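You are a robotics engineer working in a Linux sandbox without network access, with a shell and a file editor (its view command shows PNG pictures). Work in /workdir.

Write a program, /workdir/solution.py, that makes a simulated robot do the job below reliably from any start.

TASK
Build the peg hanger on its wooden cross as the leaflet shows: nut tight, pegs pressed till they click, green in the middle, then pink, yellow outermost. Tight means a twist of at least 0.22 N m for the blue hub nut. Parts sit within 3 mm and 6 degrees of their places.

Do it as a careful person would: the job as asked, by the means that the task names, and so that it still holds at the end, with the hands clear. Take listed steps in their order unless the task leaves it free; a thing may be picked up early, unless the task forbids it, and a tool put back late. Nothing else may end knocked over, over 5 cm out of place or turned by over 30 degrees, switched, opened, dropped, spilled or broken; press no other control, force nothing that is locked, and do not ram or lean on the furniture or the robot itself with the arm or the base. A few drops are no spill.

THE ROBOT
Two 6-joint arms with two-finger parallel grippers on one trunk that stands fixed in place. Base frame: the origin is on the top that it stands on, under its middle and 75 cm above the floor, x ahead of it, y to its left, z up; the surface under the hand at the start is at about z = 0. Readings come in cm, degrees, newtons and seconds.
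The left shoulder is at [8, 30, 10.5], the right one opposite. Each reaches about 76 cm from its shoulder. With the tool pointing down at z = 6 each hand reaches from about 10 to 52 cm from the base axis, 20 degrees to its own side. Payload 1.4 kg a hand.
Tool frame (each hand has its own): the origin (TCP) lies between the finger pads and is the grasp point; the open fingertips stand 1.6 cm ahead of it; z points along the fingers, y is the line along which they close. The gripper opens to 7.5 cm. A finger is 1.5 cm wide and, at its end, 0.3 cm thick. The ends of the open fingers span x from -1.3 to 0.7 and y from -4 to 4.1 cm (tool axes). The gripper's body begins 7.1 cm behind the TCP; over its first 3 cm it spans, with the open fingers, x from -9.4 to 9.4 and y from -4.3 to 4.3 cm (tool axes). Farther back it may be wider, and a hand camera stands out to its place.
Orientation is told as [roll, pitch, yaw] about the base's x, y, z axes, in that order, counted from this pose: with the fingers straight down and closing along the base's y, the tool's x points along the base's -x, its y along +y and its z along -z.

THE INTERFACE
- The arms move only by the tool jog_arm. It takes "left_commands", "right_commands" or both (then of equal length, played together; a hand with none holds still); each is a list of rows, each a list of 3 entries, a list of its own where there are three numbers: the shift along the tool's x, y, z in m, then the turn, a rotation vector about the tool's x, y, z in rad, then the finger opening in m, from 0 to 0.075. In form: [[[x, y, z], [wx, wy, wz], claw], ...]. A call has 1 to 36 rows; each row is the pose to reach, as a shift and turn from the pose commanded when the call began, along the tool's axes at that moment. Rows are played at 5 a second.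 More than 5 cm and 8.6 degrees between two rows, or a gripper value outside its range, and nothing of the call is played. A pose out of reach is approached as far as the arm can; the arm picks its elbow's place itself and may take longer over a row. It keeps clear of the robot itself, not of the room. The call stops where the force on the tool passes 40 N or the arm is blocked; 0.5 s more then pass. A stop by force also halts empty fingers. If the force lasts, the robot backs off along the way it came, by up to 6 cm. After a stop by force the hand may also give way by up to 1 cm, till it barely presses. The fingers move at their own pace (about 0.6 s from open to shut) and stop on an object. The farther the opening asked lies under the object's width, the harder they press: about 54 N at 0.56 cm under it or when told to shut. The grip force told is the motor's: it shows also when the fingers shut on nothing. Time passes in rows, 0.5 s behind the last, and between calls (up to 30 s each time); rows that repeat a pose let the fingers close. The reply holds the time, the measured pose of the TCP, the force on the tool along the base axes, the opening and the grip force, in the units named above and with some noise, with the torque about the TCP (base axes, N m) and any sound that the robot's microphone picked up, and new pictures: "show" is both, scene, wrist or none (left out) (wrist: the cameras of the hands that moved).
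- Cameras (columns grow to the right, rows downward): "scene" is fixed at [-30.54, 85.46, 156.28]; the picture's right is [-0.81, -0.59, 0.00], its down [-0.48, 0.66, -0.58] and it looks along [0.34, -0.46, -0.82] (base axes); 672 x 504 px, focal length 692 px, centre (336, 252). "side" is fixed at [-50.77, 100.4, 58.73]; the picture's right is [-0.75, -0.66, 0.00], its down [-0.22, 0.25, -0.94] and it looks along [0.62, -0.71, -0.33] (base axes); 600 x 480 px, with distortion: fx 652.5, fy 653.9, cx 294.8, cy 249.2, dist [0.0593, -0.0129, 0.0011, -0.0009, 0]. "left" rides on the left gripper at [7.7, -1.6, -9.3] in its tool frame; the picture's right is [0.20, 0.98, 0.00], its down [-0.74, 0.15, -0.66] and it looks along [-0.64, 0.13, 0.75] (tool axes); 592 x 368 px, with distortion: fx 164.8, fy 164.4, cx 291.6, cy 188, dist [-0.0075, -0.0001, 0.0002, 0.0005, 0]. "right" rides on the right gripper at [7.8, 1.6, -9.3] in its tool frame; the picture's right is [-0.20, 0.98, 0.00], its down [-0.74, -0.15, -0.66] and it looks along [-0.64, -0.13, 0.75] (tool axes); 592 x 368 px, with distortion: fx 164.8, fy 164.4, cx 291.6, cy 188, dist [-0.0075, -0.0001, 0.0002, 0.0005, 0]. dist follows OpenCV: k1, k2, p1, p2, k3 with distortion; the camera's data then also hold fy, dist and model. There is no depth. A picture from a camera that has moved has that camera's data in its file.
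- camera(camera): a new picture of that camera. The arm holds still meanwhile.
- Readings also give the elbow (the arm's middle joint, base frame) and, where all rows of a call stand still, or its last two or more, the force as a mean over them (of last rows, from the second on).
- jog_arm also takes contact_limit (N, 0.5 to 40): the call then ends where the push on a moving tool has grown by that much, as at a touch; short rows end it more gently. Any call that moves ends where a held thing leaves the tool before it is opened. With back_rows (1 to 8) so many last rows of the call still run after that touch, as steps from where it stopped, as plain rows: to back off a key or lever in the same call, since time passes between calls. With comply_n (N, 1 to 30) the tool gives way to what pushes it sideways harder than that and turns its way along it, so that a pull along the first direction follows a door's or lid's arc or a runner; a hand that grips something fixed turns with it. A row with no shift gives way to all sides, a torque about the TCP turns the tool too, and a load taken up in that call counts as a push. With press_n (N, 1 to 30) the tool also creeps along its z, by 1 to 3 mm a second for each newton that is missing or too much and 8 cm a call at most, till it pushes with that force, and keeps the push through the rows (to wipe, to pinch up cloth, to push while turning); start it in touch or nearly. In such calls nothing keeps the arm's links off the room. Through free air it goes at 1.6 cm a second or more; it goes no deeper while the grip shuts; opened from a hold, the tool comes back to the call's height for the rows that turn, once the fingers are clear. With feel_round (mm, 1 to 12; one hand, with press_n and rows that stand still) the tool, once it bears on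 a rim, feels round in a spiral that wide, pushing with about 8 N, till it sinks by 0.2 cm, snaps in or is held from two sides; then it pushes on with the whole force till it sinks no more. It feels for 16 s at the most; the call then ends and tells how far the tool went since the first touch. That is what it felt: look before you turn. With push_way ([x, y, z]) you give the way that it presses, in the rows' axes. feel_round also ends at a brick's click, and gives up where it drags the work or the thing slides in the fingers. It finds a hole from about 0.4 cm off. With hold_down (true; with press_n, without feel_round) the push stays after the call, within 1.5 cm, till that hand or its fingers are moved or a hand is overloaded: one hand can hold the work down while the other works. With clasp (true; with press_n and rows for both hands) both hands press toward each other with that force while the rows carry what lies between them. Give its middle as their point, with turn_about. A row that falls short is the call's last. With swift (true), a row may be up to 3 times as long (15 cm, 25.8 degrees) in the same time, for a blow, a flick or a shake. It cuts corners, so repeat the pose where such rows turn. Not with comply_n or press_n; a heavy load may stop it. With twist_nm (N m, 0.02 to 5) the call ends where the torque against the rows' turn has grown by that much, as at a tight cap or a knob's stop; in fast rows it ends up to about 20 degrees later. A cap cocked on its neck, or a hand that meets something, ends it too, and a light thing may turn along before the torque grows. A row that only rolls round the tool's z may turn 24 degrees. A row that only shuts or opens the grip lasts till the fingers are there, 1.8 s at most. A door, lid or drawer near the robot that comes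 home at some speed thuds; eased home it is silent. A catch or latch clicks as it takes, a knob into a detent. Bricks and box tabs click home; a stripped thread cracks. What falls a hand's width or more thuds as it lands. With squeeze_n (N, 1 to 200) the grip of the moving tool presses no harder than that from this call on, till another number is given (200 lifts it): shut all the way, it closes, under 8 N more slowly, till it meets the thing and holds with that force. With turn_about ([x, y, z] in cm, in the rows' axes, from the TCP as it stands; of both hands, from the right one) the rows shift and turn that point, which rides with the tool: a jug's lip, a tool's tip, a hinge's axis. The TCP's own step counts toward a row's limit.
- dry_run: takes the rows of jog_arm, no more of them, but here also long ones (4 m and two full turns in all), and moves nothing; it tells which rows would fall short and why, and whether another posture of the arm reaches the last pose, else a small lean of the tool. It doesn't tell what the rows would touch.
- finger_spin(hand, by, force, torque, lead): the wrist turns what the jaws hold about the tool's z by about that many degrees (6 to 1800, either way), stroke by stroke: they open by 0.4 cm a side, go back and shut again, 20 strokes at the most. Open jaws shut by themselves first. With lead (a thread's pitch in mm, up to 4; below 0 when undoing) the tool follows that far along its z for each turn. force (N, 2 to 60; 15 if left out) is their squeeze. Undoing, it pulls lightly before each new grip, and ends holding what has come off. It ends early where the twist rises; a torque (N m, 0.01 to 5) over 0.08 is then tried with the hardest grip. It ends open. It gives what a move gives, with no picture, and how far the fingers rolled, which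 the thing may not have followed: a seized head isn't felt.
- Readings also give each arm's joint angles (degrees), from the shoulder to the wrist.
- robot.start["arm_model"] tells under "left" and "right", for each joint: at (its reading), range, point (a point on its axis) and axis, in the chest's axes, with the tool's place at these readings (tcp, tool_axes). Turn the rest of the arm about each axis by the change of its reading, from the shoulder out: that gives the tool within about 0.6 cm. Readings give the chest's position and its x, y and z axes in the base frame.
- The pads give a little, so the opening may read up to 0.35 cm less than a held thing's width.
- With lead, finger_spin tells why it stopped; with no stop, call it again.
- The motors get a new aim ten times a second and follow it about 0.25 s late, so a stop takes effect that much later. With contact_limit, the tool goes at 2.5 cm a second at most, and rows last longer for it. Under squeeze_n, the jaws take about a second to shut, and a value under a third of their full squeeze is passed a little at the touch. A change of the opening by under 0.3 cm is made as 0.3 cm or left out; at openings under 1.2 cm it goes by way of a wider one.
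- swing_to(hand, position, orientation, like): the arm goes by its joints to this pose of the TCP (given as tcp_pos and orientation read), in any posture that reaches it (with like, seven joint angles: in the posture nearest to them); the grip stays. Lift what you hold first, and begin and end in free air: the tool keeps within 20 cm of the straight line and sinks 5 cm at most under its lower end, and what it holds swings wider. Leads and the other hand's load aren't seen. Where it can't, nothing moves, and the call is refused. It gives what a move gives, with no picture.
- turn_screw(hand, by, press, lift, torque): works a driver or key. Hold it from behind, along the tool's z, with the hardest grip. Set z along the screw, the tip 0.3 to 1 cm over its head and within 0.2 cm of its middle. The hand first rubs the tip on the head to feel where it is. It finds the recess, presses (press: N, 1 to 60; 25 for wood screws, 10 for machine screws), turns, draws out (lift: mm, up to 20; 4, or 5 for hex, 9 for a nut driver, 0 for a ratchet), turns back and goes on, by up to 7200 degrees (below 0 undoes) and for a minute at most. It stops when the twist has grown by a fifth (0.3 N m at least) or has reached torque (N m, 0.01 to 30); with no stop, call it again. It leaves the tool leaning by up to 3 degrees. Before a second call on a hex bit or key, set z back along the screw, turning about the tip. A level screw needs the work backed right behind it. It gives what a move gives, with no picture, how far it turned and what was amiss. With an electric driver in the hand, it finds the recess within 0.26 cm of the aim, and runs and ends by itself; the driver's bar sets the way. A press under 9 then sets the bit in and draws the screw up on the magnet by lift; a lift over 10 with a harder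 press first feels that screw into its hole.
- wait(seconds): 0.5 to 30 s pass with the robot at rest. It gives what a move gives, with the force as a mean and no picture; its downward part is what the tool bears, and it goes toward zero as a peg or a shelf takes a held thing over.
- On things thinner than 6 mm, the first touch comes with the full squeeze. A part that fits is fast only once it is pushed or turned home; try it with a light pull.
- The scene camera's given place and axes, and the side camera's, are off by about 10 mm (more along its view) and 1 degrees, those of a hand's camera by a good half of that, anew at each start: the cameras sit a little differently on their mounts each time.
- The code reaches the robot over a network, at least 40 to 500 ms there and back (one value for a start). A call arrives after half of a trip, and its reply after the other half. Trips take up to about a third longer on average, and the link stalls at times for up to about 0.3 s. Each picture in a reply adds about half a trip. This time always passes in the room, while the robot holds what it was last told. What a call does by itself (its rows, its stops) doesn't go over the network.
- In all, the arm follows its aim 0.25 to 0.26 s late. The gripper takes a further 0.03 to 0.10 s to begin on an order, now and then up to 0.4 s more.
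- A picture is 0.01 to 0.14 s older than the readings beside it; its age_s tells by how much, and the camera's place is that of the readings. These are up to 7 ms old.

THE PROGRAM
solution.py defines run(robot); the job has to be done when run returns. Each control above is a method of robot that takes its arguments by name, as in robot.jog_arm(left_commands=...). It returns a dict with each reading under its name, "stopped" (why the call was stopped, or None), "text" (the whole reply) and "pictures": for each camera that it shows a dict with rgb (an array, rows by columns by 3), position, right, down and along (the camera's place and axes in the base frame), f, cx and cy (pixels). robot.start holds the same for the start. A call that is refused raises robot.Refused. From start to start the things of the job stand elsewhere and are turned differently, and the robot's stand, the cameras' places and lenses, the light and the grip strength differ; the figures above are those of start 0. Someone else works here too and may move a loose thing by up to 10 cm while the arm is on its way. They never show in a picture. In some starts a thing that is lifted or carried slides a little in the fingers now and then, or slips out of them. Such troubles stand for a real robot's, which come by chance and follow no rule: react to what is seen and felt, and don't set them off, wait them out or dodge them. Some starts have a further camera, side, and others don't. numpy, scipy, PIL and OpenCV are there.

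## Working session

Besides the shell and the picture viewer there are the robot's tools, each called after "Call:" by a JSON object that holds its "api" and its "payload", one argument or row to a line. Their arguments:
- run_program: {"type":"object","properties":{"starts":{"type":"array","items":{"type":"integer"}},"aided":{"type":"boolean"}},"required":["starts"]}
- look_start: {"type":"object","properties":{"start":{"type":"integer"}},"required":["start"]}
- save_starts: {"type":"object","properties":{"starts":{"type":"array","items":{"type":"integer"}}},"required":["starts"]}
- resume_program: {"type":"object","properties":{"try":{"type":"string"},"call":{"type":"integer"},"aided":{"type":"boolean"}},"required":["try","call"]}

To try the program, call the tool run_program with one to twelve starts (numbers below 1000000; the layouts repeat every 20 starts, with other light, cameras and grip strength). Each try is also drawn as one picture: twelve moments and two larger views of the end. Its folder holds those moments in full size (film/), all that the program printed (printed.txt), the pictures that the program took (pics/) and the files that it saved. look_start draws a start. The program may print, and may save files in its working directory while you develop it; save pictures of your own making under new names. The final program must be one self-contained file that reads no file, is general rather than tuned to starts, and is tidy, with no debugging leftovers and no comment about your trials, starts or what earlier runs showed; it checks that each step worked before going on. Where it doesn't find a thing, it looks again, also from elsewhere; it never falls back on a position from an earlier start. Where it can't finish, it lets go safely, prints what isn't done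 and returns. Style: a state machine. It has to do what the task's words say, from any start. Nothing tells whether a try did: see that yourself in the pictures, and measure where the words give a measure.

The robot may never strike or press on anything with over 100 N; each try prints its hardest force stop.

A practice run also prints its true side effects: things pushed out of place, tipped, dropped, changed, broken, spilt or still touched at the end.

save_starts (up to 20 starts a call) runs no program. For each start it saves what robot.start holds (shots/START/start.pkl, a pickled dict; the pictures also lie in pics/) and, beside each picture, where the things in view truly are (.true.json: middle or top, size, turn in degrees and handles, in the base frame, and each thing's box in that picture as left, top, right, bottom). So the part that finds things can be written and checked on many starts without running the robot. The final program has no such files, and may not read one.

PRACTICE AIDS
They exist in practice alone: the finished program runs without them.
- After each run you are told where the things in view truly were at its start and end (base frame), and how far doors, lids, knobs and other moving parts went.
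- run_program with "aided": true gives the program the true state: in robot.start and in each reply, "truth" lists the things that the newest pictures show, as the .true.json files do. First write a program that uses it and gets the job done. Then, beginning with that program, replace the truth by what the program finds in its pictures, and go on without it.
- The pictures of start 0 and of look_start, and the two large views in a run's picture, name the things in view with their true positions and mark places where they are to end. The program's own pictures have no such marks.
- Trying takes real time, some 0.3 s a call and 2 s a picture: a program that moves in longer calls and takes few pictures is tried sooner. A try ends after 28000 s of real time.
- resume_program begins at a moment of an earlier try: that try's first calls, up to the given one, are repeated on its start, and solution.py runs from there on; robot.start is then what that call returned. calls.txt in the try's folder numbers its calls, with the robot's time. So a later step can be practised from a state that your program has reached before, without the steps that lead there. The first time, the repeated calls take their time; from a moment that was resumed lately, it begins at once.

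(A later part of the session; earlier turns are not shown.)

```bash
cd /workdir && cat src/20_kin.py src/30_vision.py src/35_find.py
```

```text
# ---------------------------------------------------------------------------
# Kinematics of one arm, in the frame of its shoulder's swing axis
# ---------------------------------------------------------------------------
SHOULDER_OFFSET, UPPER_ARM, FOREARM, FOREARM_OFFSET = 2.0, 26.4, 24.5, 6.0
WRIST, HAND, CRANK = 7.39, 16.64, 4.41
JOINT_AXES = np.array([EZ, EY, EY, EY, -EX, EZ])
JOINT_SKEWS = [np.pad(np.cross(np.eye(3), axis), (0, 1)) for axis in JOINT_AXES]
JOINT_OFFSETS = np.array([(0, 0, 0), (SHOULDER_OFFSET, 0, 0), (0, 0, UPPER_ARM),
                          (-FOREARM_OFFSET, 0, FOREARM), (0, 0, WRIST), (0, 0, 0)])
JOINT_LOW = np.array([-140, -80, 14, -86, -80, -115])
JOINT_HIGH = np.array([140, 110, 160, 87, 80, 115])


def joints_for(tools):
    """Joint angles (degrees) of one tool pose or of a stack of them; NaN where out of reach."""
    x, z = tools[..., :3, 0], tools[..., :3, 2]
    wrist = tools[..., :3, 3] - HAND * z - CRANK * x
    swing = np.arctan2(wrist[..., 1], wrist[..., 0])
    out = np.stack([np.cos(swing), np.sin(swing), 0 * swing], -1)
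    pitch = np.arctan2((z * out).sum(-1), z[..., 2]) % (2 * np.pi)
    r = np.hypot(wrist[..., 0], wrist[..., 1]) - SHOULDER_OFFSET - WRIST * np.sin(pitch)
    h = wrist[..., 2] - WRIST * np.cos(pitch)
    fore = np.hypot(FOREARM, FOREARM_OFFSET)
    cosine = (r * r + h * h - UPPER_ARM ** 2 - fore ** 2) / (2 * UPPER_ARM * fore)
    bend = np.where(np.abs(cosine) < 1, np.arccos(np.clip(cosine, -1, 1)), np.nan)
    shoulder = np.arctan2(r, h) - np.arctan2(fore * np.sin(bend), UPPER_ARM + fore * np.cos(bend))
    elbow = bend + np.arctan2(FOREARM_OFFSET, FOREARM)
    sideways = np.arcsin(np.clip((z * np.cross(EZ, out)).sum(-1), -1, 1))
    zero = np.cos(pitch)[..., None] * out - np.sin(pitch)[..., None] * EZ
    roll = np.arctan2((x * np.cross(z, zero)).sum(-1), (x * zero).sum(-1))
    return np.degrees(np.stack([swing, shoulder, elbow, pitch - shoulder - elbow, sideways, roll], -1))


def leeway(joints):
    """Degrees that the tightest joint has left; negative where a pose is out of reach."""
    return np.nan_to_num(np.minimum(joints - JOINT_LOW, JOINT_HIGH - joints).min(-1), nan=-99)


def chain(joints):
    """Frames of the six joints and of the tool, for one set of angles or for a stack."""
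    frame, frames = np.eye(4), []
    for k in range(6):
        a, skew = np.radians(joints[..., k, None, None]), JOINT_SKEWS[k]
        frame = frame @ (pose(JOINT_OFFSETS[k]) + np.sin(a) * skew + (1 - np.cos(a)) * (skew @ skew))
        frames.append(frame)
    return frames + [frame @ pose((CRANK, 0, HAND))]


def gravity_torques(joints):
    """About what each joint bears of the arm's own weight (N m)."""
    frames = chain(joints)
    at = np.stack([f[..., :3, 3] for f in frames], -2)
    weights = [(1, 0.12, (at[..., 1, :] + at[..., 2, :]) / 2), (2, 0.10, (at[..., 2, :] + at[..., 3, :]) / 2),
               (3, 0.085, at[..., 4, :]), (5, 0.07, at[..., 5, :] + 7 * frames[5][..., :3, 2])]
    return np.stack([sum(w * (np.cross(EZ, p - at[..., k, :]) * (frames[k][..., :3, :3] @ JOINT_AXES[k])).sum(-1)
                         for link, w, p in weights if link >= k) for k in range(6)], -1)


class Calibration:
    """Kalman filter for where the tool truly is, in the board's frame, at given joint readings.

    Its state: six joint offsets, six joint compliances, and small poses of base and tool.
    """
    DOUBT = np.r_[[1.5, 1.5, 1.5, 2.0, 2.5, 2.0], [0.0, 0.2, 0.3, 1.0, 3.0, 0.0],
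                  [3.0, 3.0, 0.2], np.radians([0.7, 0.9, 3.0]), [0.15] * 3, np.radians([0.4] * 3)]
    PLAY = np.r_[[0.07] * 3, np.radians([0.15, 0.15, 0.25])]

    def __init__(self, base, joints):
        """The readings are taken to be right within millimetres in position, but not in angle."""
        self.origin = base
        self.state, self.doubt = np.zeros(24), np.diag(self.DOUBT ** 2)
        slope = self._slope(joints)[:3]
        slope[:, 12:18] = 0
        gain = self.doubt @ slope.T @ np.linalg.inv(slope @ self.doubt @ slope.T + np.eye(3) * 0.5 ** 2)
        self.doubt = self.doubt - gain @ slope @ self.doubt

    def base(self, state=None):
        return self.origin @ from_twist((self.state if state is None else state)[12:18])

    def frames(self, joints, state=None):
        x = self.state if state is None else state
        frames = [self.base(x) @ f for f in chain(joints + x[:6] + x[6:12] * gravity_torques(joints))]
        return frames[:6] + [frames[6] @ from_twist(x[18:])]

    def tool(self, joints, state=None):
        return self.frames(joints, state)[6]

    def joints(self, tools):
        """The joint readings at which the tool has these true poses."""
        joints = free = joints_for(inverse(self.base()) @ tools @ inverse(from_twist(self.state[18:]))) - self.state[:6]
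        for _ in range(2):
            joints = free - self.state[6:12] * gravity_torques(np.nan_to_num(joints))
        return joints

    def _slope(self, joints):
        back = inverse(self.tool(joints))
        return np.array([to_twist(back @ self.tool(joints, self.state + d)) for d in np.eye(24) * 1e-4]).T * 1e4

    def info(self, joints):
        """How well the tool's pose is known at these readings, about its own axes."""
        slope = self._slope(joints)
        return np.linalg.inv(slope @ self.doubt @ slope.T + np.diag(self.PLAY ** 2))

    def learn(self, joints, seen, info):
        """Take in a fit of the tool's pose that had this filter's own forecast as its prior."""
        forecast = self.info(joints)
        gain = self.doubt @ self._slope(joints).T @ forecast
        self.state = self.state + gain @ to_twist(inverse(self.tool(joints)) @ seen)
        self.doubt = (self.doubt - gain @ (np.linalg.inv(forecast) - np.linalg.inv(info)) @ gain.T
                      + np.diag((0.004 * self.DOUBT) ** 2))
# ---------------------------------------------------------------------------
# Vision: outlines of known shapes are matched to colour edges
# ---------------------------------------------------------------------------
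# Per colour: mean and deviation of log(R/G), log(B/G) and log brightness.
COLOUR_MEAN = np.array([
    [0.23, -0.39, 4.72], [-0.06, 0.03, 4.38], [0.41, -0.46, 4.18], [-0.62, 0.50, 4.40],
    [0.04, -0.07, 5.00], [0.73, 0.21, 4.50], [0.26, -1.55, 4.45], [-0.72, -0.72, 4.05],
    [0.08, -0.10, 3.80]])
COLOUR_DEV = np.array([
    [0.05, 0.07, 0.30], [0.05, 0.05, 0.30], [0.08, 0.14, 0.50], [0.22, 0.12, 0.45],
    [0.04, 0.05, 0.38], [0.18, 0.14, 0.40], [0.08, 0.42, 0.40], [0.22, 0.22, 0.35],
    [0.06, 0.07, 0.33]])


def tint(rgb):
    log = np.log(rgb + 6.0)
    return np.stack([log[..., 0] - log[..., 1], log[..., 2] - log[..., 1],
                     np.log(rgb.mean(-1) + 6.0)], -1)


def sample(image, pixels):
    flat = pixels.reshape(-1, pixels.shape[-2], 2).astype(np.float32)
    out = cv2.remap(image, flat[..., 0], flat[..., 1], cv2.INTER_LINEAR, borderMode=cv2.BORDER_REPLICATE)
    return out.reshape(pixels.shape[:-1] + image.shape[2:])


class Picture:
    """An undistorted picture. `pose` is the camera's, in whatever frame the bodies are given."""

    def __init__(self, data, balance=None):
        self.focal = np.array([data['f'], data.get('fy', data['f'])])
        self.centre = np.array([data['cx'], data['cy']])
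        rgb = np.asarray(data['rgb'], np.float32)
        self.size = np.array(rgb.shape[1::-1])
        if data.get('dist') is not None:
            k = np.array([[self.focal[0], 0, self.centre[0]], [0, self.focal[1], self.centre[1]], [0, 0, 1]])
            maps = cv2.initUndistortRectifyMap(k, np.asarray(data['dist'], float), None, k,
                                               rgb.shape[1::-1], cv2.CV_32FC1)
            rgb = cv2.remap(rgb, *maps, cv2.INTER_CUBIC, borderMode=cv2.BORDER_REPLICATE).clip(0, 255)
        self.rgb = rgb
        axes = np.array([data['right'], data['down'], data['along']]).T
        self.told = pose(data['position'], Rotation.from_matrix(axes).as_matrix())
        self.pose = self.told
        self.balance = np.zeros(3) if balance is None else balance

    def project(self, seen):
        """Pixels of points that are given in the camera's frame."""
        return seen[..., :2] / np.maximum(seen[..., 2:], 1e-3) * self.focal + self.centre

    def pixels(self, points):
        return self.project(apply(inverse(self.pose), points))

    def rays(self, pixels):
        flat = (pixels - self.centre) / self.focal
        return unit(np.concatenate([flat, np.ones_like(flat[..., :1])], -1)) @ self.pose[:3, :3].T

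    def inside(self, pixels, margin=0):
        return ((pixels >= margin) & (pixels <= self.size - 1 - margin)).all(-1)

    def on_level(self, pixels, height):
        """Where the rays through these pixels meet a level plane."""
        rays, origin = self.rays(pixels), self.pose[:3, 3]
        return origin + rays * ((height - origin[2]) / np.minimum(rays[..., 2:], -1e-3))

    def chances(self, rgb):
        """Chance of each colour class (the last: none of them) for these RGB values."""
        z = (tint(rgb)[..., None, :] - self.balance - COLOUR_MEAN) / COLOUR_DEV
        like = (1 + (z * z).sum(-1) / 8) ** -5.5 / COLOUR_DEV.prod(1) ** 0.5
        like = np.concatenate([like, np.full_like(like[..., :1], 0.02)], -1)
        return like / like.sum(-1, keepdims=True)

    def render(self, bodies, pixels):
        """Distance, colour and body index of what the model shows at these pixels."""
        rays, origin = self.rays(pixels), self.pose[:3, 3]
        depth = np.full(len(rays), np.inf)
        colour, owner = np.full(len(rays), OTHER), np.full(len(rays), -1)
        for index, (shape, place) in enumerate(bodies):
            distance, solid = shape.cast(apply(inverse(place), origin), rays @ place[:3, :3])
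            nearer = distance < depth
            depth[nearer], colour[nearer], owner[nearer] = distance[nearer], shape.colours[solid[nearer]], index
        return depth, colour, owner

    def marks(self, bodies, step):
        """A grid of pixels with the point, colour and body that the model shows at each."""
        pixels = np.stack(np.meshgrid(*(np.arange(step / 2, n, step) for n in self.size)), -1).reshape(-1, 2)
        depth, colour, owner = self.render(bodies, pixels)
        hit = owner >= 0
        return pixels[hit], self.pose[:3, 3] + self.rays(pixels[hit]) * depth[hit, None], colour[hit], owner[hit]

    def rebalance(self, bodies):
        """Take the colour cast and exposure from where mat and table should show."""
        pixels, _, colour, _ = self.marks(bodies, 12)
        off = tint(sample(self.rgb, pixels)) - COLOUR_MEAN[np.minimum(colour, DARK)]
        casts = [np.median(off[colour == c], 0) for c in (MAT, TABLE) if (colour == c).sum() > 25]
        if casts:
            self.balance = np.clip(np.mean(casts, 0), (-0.15, -0.2, -0.6), (0.15, 0.2, 0.6))

    def outline(self, bodies, index, spacing):
        """Visible outline of one body: edge point numbers, pixels, outward normals, both colours."""
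        shape, place = bodies[index]
        to_camera = inverse(self.pose) @ place
        facing = shape.normals @ inverse(to_camera)[:3, 3] > shape.offsets
        ids = np.flatnonzero(facing[shape.edges[:, 2]] != facing[shape.edges[:, 3]])
        seen = apply(to_camera, shape.points[ids])
        pixels = self.project(seen)
        keep = np.flatnonzero((seen[:, 2] > 1.5) & self.inside(pixels, 4))
        cells = np.c_[pixels[keep] // spacing, shape.edges[ids[keep], 4]].astype(int) @ [1, 1000, 1000000]
        keep = keep[np.unique(cells, return_index=True)[1]]
        ids, seen, pixels = ids[keep], seen[keep], pixels[keep]
        along = self.project(seen + 0.01 * shape.tangents[ids] @ to_camera[:3, :3].T) - pixels
        normals = unit(np.c_[along[:, 1], -along[:, 0]] + 1e-12)
        behind = np.where(facing[shape.edges[ids, 2]], shape.edges[ids, 3], shape.edges[ids, 2])
        front = shape.edges[ids, 2] + shape.edges[ids, 3] - behind
        outward = (shape.normals[front] + shape.normals[behind]) @ to_camera[:3, :3].T
        grazing = unit(np.cross(seen, shape.tangents[ids] @ to_camera[:3, :3].T))
        grazing *= np.sign((grazing * outward).sum(1))[:, None]
        normals *= np.sign(((self.project(seen + 0.01 * grazing) - pixels) * normals).sum(1))[:, None]
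        probes = pixels[:, None] + np.array([-2.0, -0.4, 0.4, 2.2])[:, None] * normals[:, None]
        depth, colour, owner = (a.reshape(-1, 4) for a in self.render(bodies, probes.reshape(-1, 2)))
        range_ = np.linalg.norm(seen, axis=1)
        own = shape.colours[shape.edges[ids, 4]]
        keep = ((owner[:, 1] == index) & (colour[:, 0] == own) & (colour[:, 1] == own)
                & (colour[:, 2] != own) & (colour[:, 3] == colour[:, 2]) & (depth[:, 2] > range_ - 0.6)
                & (depth[:, 1] > range_ - 2.0))
        return ids[keep], pixels[keep], normals[keep], own[keep], colour[keep, 2]

    def match(self, bodies, index, reach, spacing=4):
        """Seek each outline point's edge within `reach` pixels. Weight 0 marks a miss."""
        ids, pixels, normals, inner, outer = self.outline(bodies, index, spacing)
        count = len(ids)
        if not count:
            return ids, pixels, normals, np.zeros(0)
        half = int(np.ceil(reach * 2))
        steps = np.arange(-half - 5, half + 6) / 2
        line = pixels[:, None] + steps[:, None] * normals[:, None]
        side = normals[:, None, ::-1] * [1, -1]
        rgb = sum(sample(self.rgb, line + k * side) for k in (-1, 0, 1)) / 3
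        rgb = ndimage.uniform_filter1d(rgb, 3, axis=1, mode='nearest'), rgb
        chance, rows = self.chances(rgb[0]), np.arange(count)
        is_inner = chance[rows, :, inner]
        is_outer = np.where((outer == OTHER)[:, None], 1 - is_inner, chance[rows, :, outer])
        before, after = slice(1, -9), slice(9, -1)
        score = (np.maximum(is_inner[:, before] - is_inner[:, after], 0)
                 * (0.25 + 0.75 * np.maximum(is_outer[:, after] - is_outer[:, before], 0)))
        jump = np.linalg.norm(rgb[0][:, 7:-3] - rgb[0][:, 3:-7], axis=2)
        best = (score * np.sqrt(jump) * (1 - 0.4 * (steps[5:-5] / max(reach, 3)) ** 2)).argmax(1)
        window = rgb[1][rows[:, None], best[:, None] + np.arange(11)]
        a, b = window[:, :2].mean(1), window[:, -2:].mean(1)
        contrast = np.linalg.norm(a - b, axis=1) + 1e-6
        cover = ((window[:, 2:9] - b[:, None]) * (a - b)[:, None]).sum(2) / contrast[:, None] ** 2
        offset = steps[5 + best] + 0.5 * cover.clip(-0.15, 1.15).sum(1) - 1.75
        weight = np.where(score[rows, best] > 0.12, np.minimum(score[rows, best] * 2, 1), 0)
        return ids, pixels + offset[:, None] * normals, normals, weight * np.minimum(contrast / 20, 1)


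class Fit:
    """Pose of a rigid group of bodies that best explains the pictures.

    views: (picture, the other bodies in it). The prior is `place`, known as well as `info`
    says about the axes of `frame`. The first `traced` bodies of the group are matched.
    """

    def __init__(self, views, group, place, info, frame=None, reaches=(8, 4, 2.5), traced=1,
                 spacing=3, start=None):
        frame = place if frame is None else frame
        rest = inverse(frame) @ place
        x = np.zeros(6) if start is None else to_twist(inverse(frame) @ start @ inverse(rest))
        for reach in reaches:
            now, found = frame @ from_twist(x) @ rest, []
            for picture, others in views:
                bodies = [(shape, now @ local) for shape, local in group] + others
                parts = [picture.match(bodies, k, reach, spacing) for k in range(traced)]
                points = np.vstack([apply(rest @ group[k][1], group[k][0].points[part[0]])
                                    for k, part in enumerate(parts)])
                found.append((picture, points, *(np.concatenate([p[j] for p in parts]) for j in (1, 2, 3))))
            for scale in np.geomspace(max(reach / 2, 0.7), max(reach / 8, 0.45), 5):
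                miss, slope, weight = (np.concatenate(a) for a in zip(*(self._misses(frame, x, *f) for f in found)))
                trust = weight / (1 + (miss / scale) ** 2) ** 1.5 / max(scale, 0.8) ** 2
                self.info = info + slope.T @ (slope * trust[:, None])
                x = x - np.linalg.solve(self.info, slope.T @ (trust * miss) + info @ x)
        self.place, self.twist = frame @ from_twist(x) @ rest, x
        self.hits = int(((weight > 0.1) & (np.abs(miss) < 1.0)).sum())
        self.support = self.hits / max(len(miss), 1)
        self.surprise = np.sqrt(x @ info @ x)

    @staticmethod
    def _misses(frame, x, picture, points, pixels, normals, weight):
        to_camera = inverse(picture.pose) @ frame
        turned = points @ from_twist(x)[:3, :3].T
        seen = apply(to_camera, turned + x[:3])
        scaled = normals * picture.focal / seen[:, 2:]
        pull = np.c_[scaled, -(scaled * seen[:, :2]).sum(1) / seen[:, 2]] @ to_camera[:3, :3]
        return ((picture.project(seen) - pixels) * normals).sum(1), np.hstack([pull, np.cross(turned, pull)]), weight
# ---------------------------------------------------------------------------
# Vision: finding things without a close guess
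# ---------------------------------------------------------------------------
def board_guesses(pictures, count=4):
    """Likely poses of the board in the robot's frame, from the colours around its outline."""
    marks = [((x, y, MAT_TOP), MAT) for x in np.linspace(-11.5, 11.5, 7) for y in np.linspace(-34, 34, 18)
             if abs(y) > 14 or abs(x) > 5]
    marks += [((x, y, 0), TABLE) for x in (-19, -15.5, 15.3) for y in np.linspace(-36, 36, 19)]
    marks += [((x, y, 0), TABLE) for x in np.linspace(-14, 6, 8) for y in (-42, -38, 38, 42)]
    marks += [((x, y, HUB_TOP), BLUE) for r in (1.5, 3.5) for x, y in arc(0, 0, r)]
    marks += [(apply(q, (r, 0, z)), WOOD) for q in QUARTERS for r in (6, 8.5, 11) for z in (3, 6.5)]
    points, colours = np.array([m[0] for m in marks], float), np.array([m[1] for m in marks])
    grid = np.array(list(itertools.product(np.arange(20, 48, 1.25), np.arange(-22, 28, 1.25))))
    maps = [cv2.GaussianBlur(p.chances(p.rgb[::2, ::2]).astype(np.float32), None, 1.5) for p in pictures]
    scored = []
    for yaw in np.arange(-30, 31, 3):
        world = points @ rot(EZ, yaw).T + np.c_[grid, 0 * grid[:, 0]][:, None]
        score = np.zeros(len(grid))
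        for picture, chance in zip(pictures, maps):
            pixels = picture.pixels(world)
            shown = picture.inside(pixels, 1)
            cell = np.where(shown[..., None], pixels / 2, 0).astype(int)
            here = chance[cell[..., 1], cell[..., 0]]
            right = np.take_along_axis(here, colours[None, :, None], 2)[..., 0]
            wrong = here[..., :WHITE].sum(2) - right
            score += (shown * (right - 1.5 * wrong)).sum(1)
        scored += [(s, x, y, yaw) for s, (x, y) in zip(score, grid)]
    guesses = []
    for _, x, y, yaw in sorted(scored, reverse=True)[:2000]:
        place = pose((x, y, 0), rot(EZ, yaw))
        if len(guesses) < count and all(max(np.divide(gap(place, g), (3, 7))) > 1 for g in guesses):
            guesses.append(place)
    return guesses


def colour_search(picture, others, place, info, seed):
    """Pose of the board near `place` whose colours agree best with the picture.

    `info` tells how well `place` is known, about the axes of the frame that it is given in.
    """
    random, doubt = np.random.default_rng(seed), np.linalg.inv(info)
    chance = picture.chances(cv2.blur(picture.rgb, (3, 3))[::2, ::2]).astype(np.float32)
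    pixels, _, _, _ = picture.marks(others, 2)
    chance[tuple((pixels[:, ::-1] / 2).astype(int).T)] = 0
    worth = 2 * chance - chance[..., :WHITE].sum(2, keepdims=True)
    to_camera, best = inverse(picture.pose), np.zeros((1, 6))
    for count, scale, blur in ((6000, 1.0, 5), (2500, 0.4, 4), (2000, 0.2, 2.5), (1500, 0.1, 1.5)):
        now = from_twist(best[0]) @ place
        _, points, colour, _ = picture.marks([(BOARD, now), (ROOM, now)], 7)
        chosen = np.concatenate([random.permutation(np.flatnonzero(colour == c))[:n]
                                 for c, n in ((TABLE, 100), (MAT, 150), (WOOD, 100), (BLUE, 50))])
        points = apply(inverse(from_twist(best[0])), points[chosen])
        twists = best[random.integers(len(best), size=count)] + scale * random.multivariate_normal(
            np.zeros(6), doubt, count)
        turns = to_camera[:3, :3] @ Rotation.from_rotvec(twists[:, 3:]).as_matrix()
        pixels = picture.project(points @ turns.transpose(0, 2, 1) + apply(to_camera, twists[:, None, :3]))
        shown = picture.inside(pixels, 1)
        cell = np.where(shown[..., None], pixels / 2, 0).astype(int)
        smooth = ndimage.gaussian_filter(worth, (blur, blur, 0))
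        score = (shown * smooth[cell[..., 1], cell[..., 0], colour[chosen]]).sum(1)
        best = twists[np.argsort(((twists @ info) * twists).sum(1) - score)[:25]]
    return from_twist(best[0]) @ place
```

```bash
cd /workdir && cat src/40_hand.py src/45_cell.py
```

```text
# ---------------------------------------------------------------------------
# One arm with its gripper and camera
# ---------------------------------------------------------------------------
LINK_BALLS = 12


class Trouble(Exception):
    """A step went wrong; the state machine decides how to go on."""


class Hand:
    def __init__(self, cell, side):
        self.cell, self.side = cell, side
        start = cell.readings
        chest = pose(start['chest position'], np.array(start['chest axes']).T)
        self.shoulder = chest @ pose((*start['arm_model'][side]['point'][0][:2], 0))
        self.mount = inverse(self.read()) @ Picture(start['pictures'][side]).told
        self.mount_info, self.balance = spread(0.6, 0.6), np.zeros(3)
        self.calibration, self.bias = None, np.eye(4)
        self.opening, self.shot = 7.5, start['pictures'][side]
        self.part, self.grip = None, None

    # --- where it is -------------------------------------------------------
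    def reading(self, name):
        return self.cell.readings[f'{self.side}_{name}']

    def read(self):
        turn = Rotation.from_euler('xyz', self.reading('orientation'), degrees=True).as_matrix()
        return pose(self.reading('tcp_pos'), turn @ TOOL_DOWN)

    def joints(self):
        return joints_for(inverse(self.shoulder) @ self.read())

    def tool(self):
        return self.calibration.tool(self.joints()) @ self.bias

    def held(self):
        return self.tool() @ self.grip

    def bodies(self, tool):
        own = [(gripper_shape(self.reading('width')), tool)]
        return own + ([(self.part.kind.shape, tool @ self.grip)] if self.part else [])

    def balls(self, joints, width, loaded=False):
        """Centres (poses by balls by 3) and radii of the balls that cover hand and links."""
        frames = self.calibration.frames(joints)
        balls = gripper_balls(width, self.mount[:3, 3])
        if loaded and self.part:
            balls = np.vstack([balls, np.c_[apply(self.grip, self.part.kind.balls[:, :3]), self.part.kind.balls[:, 3]]])
        at = [f[:, None, :3, 3] for f in frames]
        links = [at[k] + (at[k + 1] - at[k]) * s for k in (1, 2, 3) for s in (0.1, 0.4, 0.7, 1)]
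        centres = np.concatenate([balls[:, :3] @ frames[6][:, :3, :3].transpose(0, 2, 1) + at[6]] + links, 1)
        return centres, np.r_[balls[:, 3], np.full(LINK_BALLS, 4.8)]

    def free(self, joints, obstacles, width, loaded=False):
        """Free space (cm) around each ball at each of these joint readings, and the balls."""
        centres, radii = self.balls(joints, width, loaded)
        free = obstacles.distance(centres.reshape(-1, 3)).reshape(len(joints), -1)
        foot = self.calibration.base()[:3, 3] - np.outer((0, 4, 8), EZ)
        own = np.concatenate([centres[:, -LINK_BALLS:-LINK_BALLS + 4], np.tile(foot, (len(joints), 1, 1))], 1)
        near = np.linalg.norm(centres[:, :-LINK_BALLS, None] - own[:, None], axis=3).min(2) - 5.2
        free[:, :-LINK_BALLS] = np.minimum(free[:, :-LINK_BALLS], near)
        return free - radii, centres, radii

    def clearance(self, joints, obstacles, width):
        """Least free space at each of these joint readings, with its load and the other arm."""
        free, centres, radii = self.free(joints, obstacles, width, True)
        other = self.cell.other(self)
        theirs, sizes = other.balls(other.joints()[None], other.reading('width'), True)
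        mine, big = (radii > 1) | (np.arange(len(radii)) % 6 == 0), (sizes > 1) | (np.arange(len(sizes)) % 6 == 0)
        apart = np.linalg.norm(centres[:, mine, None] - theirs[0, big], axis=3) - radii[mine, None] - sizes[big]
        return np.minimum(free.min(1), apart.min((1, 2)) - 2.5)

    def spare(self, joints, obstacles, width):
        """Least free space of a working hand; its finger tips may come much nearer than the rest."""
        free, _, radii = self.free(joints, obstacles, width)
        return np.where(radii < 0.2, 6 * free, np.where(radii < 1.2, 2 * free, free)).min()

    # --- seeing ------------------------------------------------------------
    def picture(self):
        """The newest picture of its camera, posed in the tool's frame."""
        if self.shot is None:
            self.shot = self.cell.robot.camera(camera=self.side)['pictures'][self.side]
        picture = Picture(self.shot, self.balance)
        picture.pose, self.shot = self.mount, None
        return picture

    def find_mount(self):
        """Correct the camera's place on the hand by the outline of the fingers."""
        picture, fingers = self.picture(), [(gripper_shape(self.reading('width')), pose())]
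        fits = []
        for shift in ((0, 0, 0), (0.8, 0, 0), (-0.8, 0, 0), (0, 0.8, 0), (0, -0.8, 0)):
            fits.append(Fit([(picture, [])], fingers, pose(), self.mount_info, self.mount,
                            (20, 12, 6, 3, 2), start=pose(shift)))
            if fits[-1].support > 0.85:
                break
        fit = max(fits, key=lambda f: f.support)
        if fit.support > 0.6:
            self.mount, self.mount_info = inverse(fit.place) @ self.mount, fit.info
        return fit.support > 0.6

    def look(self, lost=False):
        """Take a picture, locate the tool by the board in it, and pose it in the board's frame."""
        picture, joints = self.picture(), self.joints()
        forecast, info = inverse(self.calibration.tool(joints)), self.calibration.info(joints)
        own, group = self.bodies(pose()), self.cell.bodies(self)
        fit, start = None, forecast
        for attempt in range(3 if lost else 2):
            if lost:
                start = colour_search(picture, own, forecast, info / 1.5, attempt)
            picture.rebalance(own + [(shape, start @ place) for shape, place in group])
            reaches = (16, 10, 6, 3, 2) if lost or attempt else (7, 3.5, 2)
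            new = Fit([(picture, own)], group, forecast, info, pose(), reaches, start=start)
            fit = new if fit is None or new.hits > fit.hits else fit
            if fit.support > 0.7:
                break
        picture.located = fit.support > (0.7 if lost else 0.5) and fit.hits > (200 if lost else 40)
        if picture.located:
            self.calibration.learn(joints, inverse(fit.place), fit.info)
            self.bias = inverse(fit.place @ self.calibration.tool(joints))
            self.balance = picture.balance
        picture.tool = self.tool()
        picture.pose, picture.hands = picture.tool @ self.mount, self.cell.grippers()
        self.cell.note('look', self, picture, fit)  # DEV
        return picture

    # --- moving ------------------------------------------------------------
    def play(self, path, hold=0, show=False, **options):
        """Run through these joint readings; returns whether the last of them was come to."""
        if np.isnan(path).any():
            raise Trouble(f'a pose is out of the {self.side} hand\'s reach')
        targets = list(self.shoulder @ chain(np.vstack([path] + [path[-1]] * hold))[-1])
        while targets:
            back = inverse(self.read())
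            twists = list(itertools.takewhile(lambda x: np.linalg.norm(x[3:]) < 2.6,
                                              (to_twist(back @ t) for t in targets[:36])))
            targets = targets[len(twists):]
            if not self.jog(twists, show and not targets, **options):
                return False
        return True

    def jog(self, twists, show=False, **options):
        rows = [[(x[:3] / 100).tolist(), x[3:].tolist(), self.opening / 100] for x in twists]
        reply = self.cell.call('jog_arm', show='wrist' if show else 'none', **{f'{self.side}_commands': rows}, **options)
        self.shot = (reply.get('pictures') or {}).get(self.side)
        return not reply['stopped'] and 'out of reach' not in reply['text']

    def glide(self, target, step=1.5, **options):
        """Move straight to a true pose of the tool, `step` cm a row."""
        now = self.tool()
        length, turn = gap(now, target)
        count = int(max(length / step, turn / 5)) + 1
        twist = to_twist(inverse(now) @ target)
        tools = np.array([now @ from_twist(twist * k / count) for k in range(1, count + 1)])
        return self.play(self.calibration.joints(tools @ inverse(self.bias)), **options)

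    def press(self, way, force, **options):
        """Push along a direction of the board's frame till the tool sinks no more."""
        ahead = self.calibration.joints(shifted(self.tool(), way) @ inverse(self.bias))
        along = unit((inverse(self.read()) @ self.shoulder @ chain(ahead)[-1])[:3, 3])
        return self.jog([np.zeros(6)] * options.pop('rows', 3), press_n=force, push_way=along.tolist(), **options)

    def fingers(self, opening, **options):
        self.opening = opening
        return self.jog([np.zeros(6)], **options)

    def route(self, goal):
        """Joint readings, a row apart, that lead to `goal` clear of everything."""
        start, obstacles = self.joints(), self.cell.obstacles()
        width, best = max(self.opening, self.reading('width')), None
        ends = self.clearance(np.array([start, goal]), obstacles, width)
        for lifts in sorted(itertools.product((0, 7, 14, 22, 32), repeat=2), key=sum):
            stops = [start, start - lifts[0] * np.eye(6)[1], goal - lifts[1] * np.eye(6)[1], goal]
            path = np.vstack([np.linspace(a, b, 2 + int(np.abs((b - a) * (1, 1, 1, 0.6, 0.6, 0.3)).max() / 1.2))[1:]
                              for a, b in zip(stops, stops[1:])])
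            steps = np.diff(self.balls(np.vstack([start, path]), width, True)[0][:, :-LINK_BALLS], axis=0)
            way = np.linalg.norm(steps, axis=2).max(1).cumsum()
            need = np.minimum(np.minimum(ends[0] - 0.2 + 0.1 * way, ends[1] - 0.2 + 0.1 * (way[-1] - way)), 2.5)
            free = self.clearance(path, obstacles, width)
            if best is None or (free - need).min() > best[0]:
                best = (free - need).min(), path, free
            if best[0] > -0.05:
                break
        margin, path, free = best
        if margin < -0.05 and free.min() < min(ends.min() - 0.3, 0.3):
            raise Trouble(f'the {self.side} hand finds no clear way')
        tools = chain(np.vstack([start, path]))[-1]
        steps = np.array([gap(a, b) for a, b in zip(tools, tools[1:])])
        rows = np.r_[0, np.maximum(steps[:, 0] / np.clip(1 + free, 1.2, 4.0), steps[:, 1] / 7).cumsum()]
        at = np.linspace(0, rows[-1], int(rows[-1]) + 2)[1:]
        return np.array([np.interp(at, rows, column) for column in np.vstack([start, path]).T]).T

    def travel(self, target, show=False):
        """Go to a true pose of the tool through free air."""
        self.bias, goal = np.eye(4), self.calibration.joints(target)
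        if leeway(goal) < -0.9:
            raise Trouble(f'a pose is out of the {self.side} hand\'s reach')
        if not self.play(self.route(goal), hold=2 if show else 0, show=show):
            raise Trouble(f'the {self.side} hand was stopped on its way')

    def viewpoint(self, spot, distance, roll=0, room=2.5):
        """A free pose from which the camera sees `spot` past the finger tips."""
        out = unit((spot - self.calibration.base()[:3, 3]) * (1, 1, 0))
        choices = [(tilt / 10 + abs(turn - roll) / 20 + (d - distance) / 2,
                    pose(spot, rot(np.cross(out, EZ), tilt) @ rot(EZ, heading(out) - turn) @ TOOL_DOWN) @ pose((0, 0, -d)))
                   for tilt in range(0, 61, 6) for turn in range(-100, 101, 20) for d in distance + np.arange(0, 13, 3)]
        tools = np.array([tool for _, tool in sorted(choices, key=lambda c: c[0])])
        joints = self.calibration.joints(tools)
        tools, joints = tools[leeway(joints) > 5], joints[leeway(joints) > 5]
        obstacles = self.cell.obstacles()
        for k in range(0, len(tools), 20):
            free = self.clearance(joints[k:k + 20], obstacles, self.opening) > room
            if free.any():
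                return tools[k + free.argmax()]
        raise Trouble(f'the {self.side} hand finds no place to look from')
# ---------------------------------------------------------------------------
# The robot and everything that it knows of
# ---------------------------------------------------------------------------
class Cell:
    def __init__(self, robot):
        self.robot, self.readings = robot, robot.start
        self.hands = [Hand(self, side) for side in ('left', 'right')]
        self.parts = []

    def call(self, control, **arguments):
        for hand in self.hands:
            hand.shot = None
        try:
            self.readings = getattr(self.robot, control)(**arguments)
        except self.robot.Refused as refusal:
            raise Trouble(f'{control} was refused: {refusal}') from refusal
        return self.readings

    def other(self, hand):
        return self.hands[hand is self.hands[0]]

    def lying(self, without=None):
        held = [hand.part for hand in self.hands]
        return [part for part in self.parts if part is not without and part not in held]

    def bodies(self, viewer=None, without=None):
        """All that shows in pictures, the board first; of the hands only the viewer's fellow."""
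        bodies = [(BOARD, pose()), (ROOM, pose())] + [(p.kind.shape, p.place) for p in self.lying(without)]
        return bodies + (self.other(viewer).bodies(self.other(viewer).tool()) if viewer else [])

    def grippers(self):
        return [hand.bodies(hand.tool())[0] for hand in self.hands]

    def obstacles(self, without=None):
        middle = np.mean([hand.calibration.base()[:2, 3] for hand in self.hands], 0)
        solids = FURNITURE + [prism(arc(*middle, 7, n=8), 0, 90, OTHER)]
        solids += [moved(solid, part.place) for part in self.lying(without) for solid in part.kind.hull]
        return Shape([solid[:3] + (False,) for solid in solids])

    def measure(self, part, pictures, info, frame=None, reaches=(8, 4, 2.5), place=None):
        """Fit one part to pictures that are posed in the board's frame."""
        others = self.bodies(without=part)
        return Fit([(picture, others + picture.hands) for picture in pictures], [(part.kind.shape, pose())],
                   part.place if place is None else place, info, frame, reaches, spacing=2)

    def plans(self, hand, part, seats, lift):
        """Ways for this hand to take a part and set it on one of the seats, the best first.

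        Each is (cost, tool pose in the part's frame, width between the pads, part's pose when seated).
        """
        kind, found = part.kind, []
        ends = np.array([seat @ turn for seat in seats for turn in kind.turns])

        def room(tools, rise):
            return np.minimum(*(leeway(hand.calibration.joints(t)) for t in (tools, shifted(tools, rise * EZ))))

        takes, puts = part.place @ kind.grasps, ends[:, None] @ kind.grasps
        left = np.minimum(room(takes, kind.hover), room(puts, lift))
        costs = kind.costs + 4 / np.maximum(left, 1) + 100 * (left < 1.5)
        obstacles, known = self.obstacles(part), {}

        def free(key, tool, width, rises):
            if key not in known:
                joints = hand.calibration.joints(np.array([shifted(tool, rise * EZ) for rise in rises]))
                known[key] = hand.spare(joints, obstacles, width)
            return known[key]

        for end, grasp in zip(*np.unravel_index(np.argsort(costs, axis=None)[:400], costs.shape)):
            if costs[end, grasp] > min([100] + [plan[0] for plan in found]):
                break
            width = kind.widths[grasp]
            spare = free(grasp, takes[grasp], width + 1.6, (0, kind.hover / 2, kind.hover))
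            if spare > 0:
                spare = min(spare, free((end, grasp), puts[end, grasp], width + 1.0, (0, lift)))
            if spare > 0:
                found.append((costs[end, grasp] + 4 * max(0, 1 - spare) ** 2, kind.grasps[grasp], width, ends[end]))
        return sorted(found, key=lambda plan: plan[0])
```

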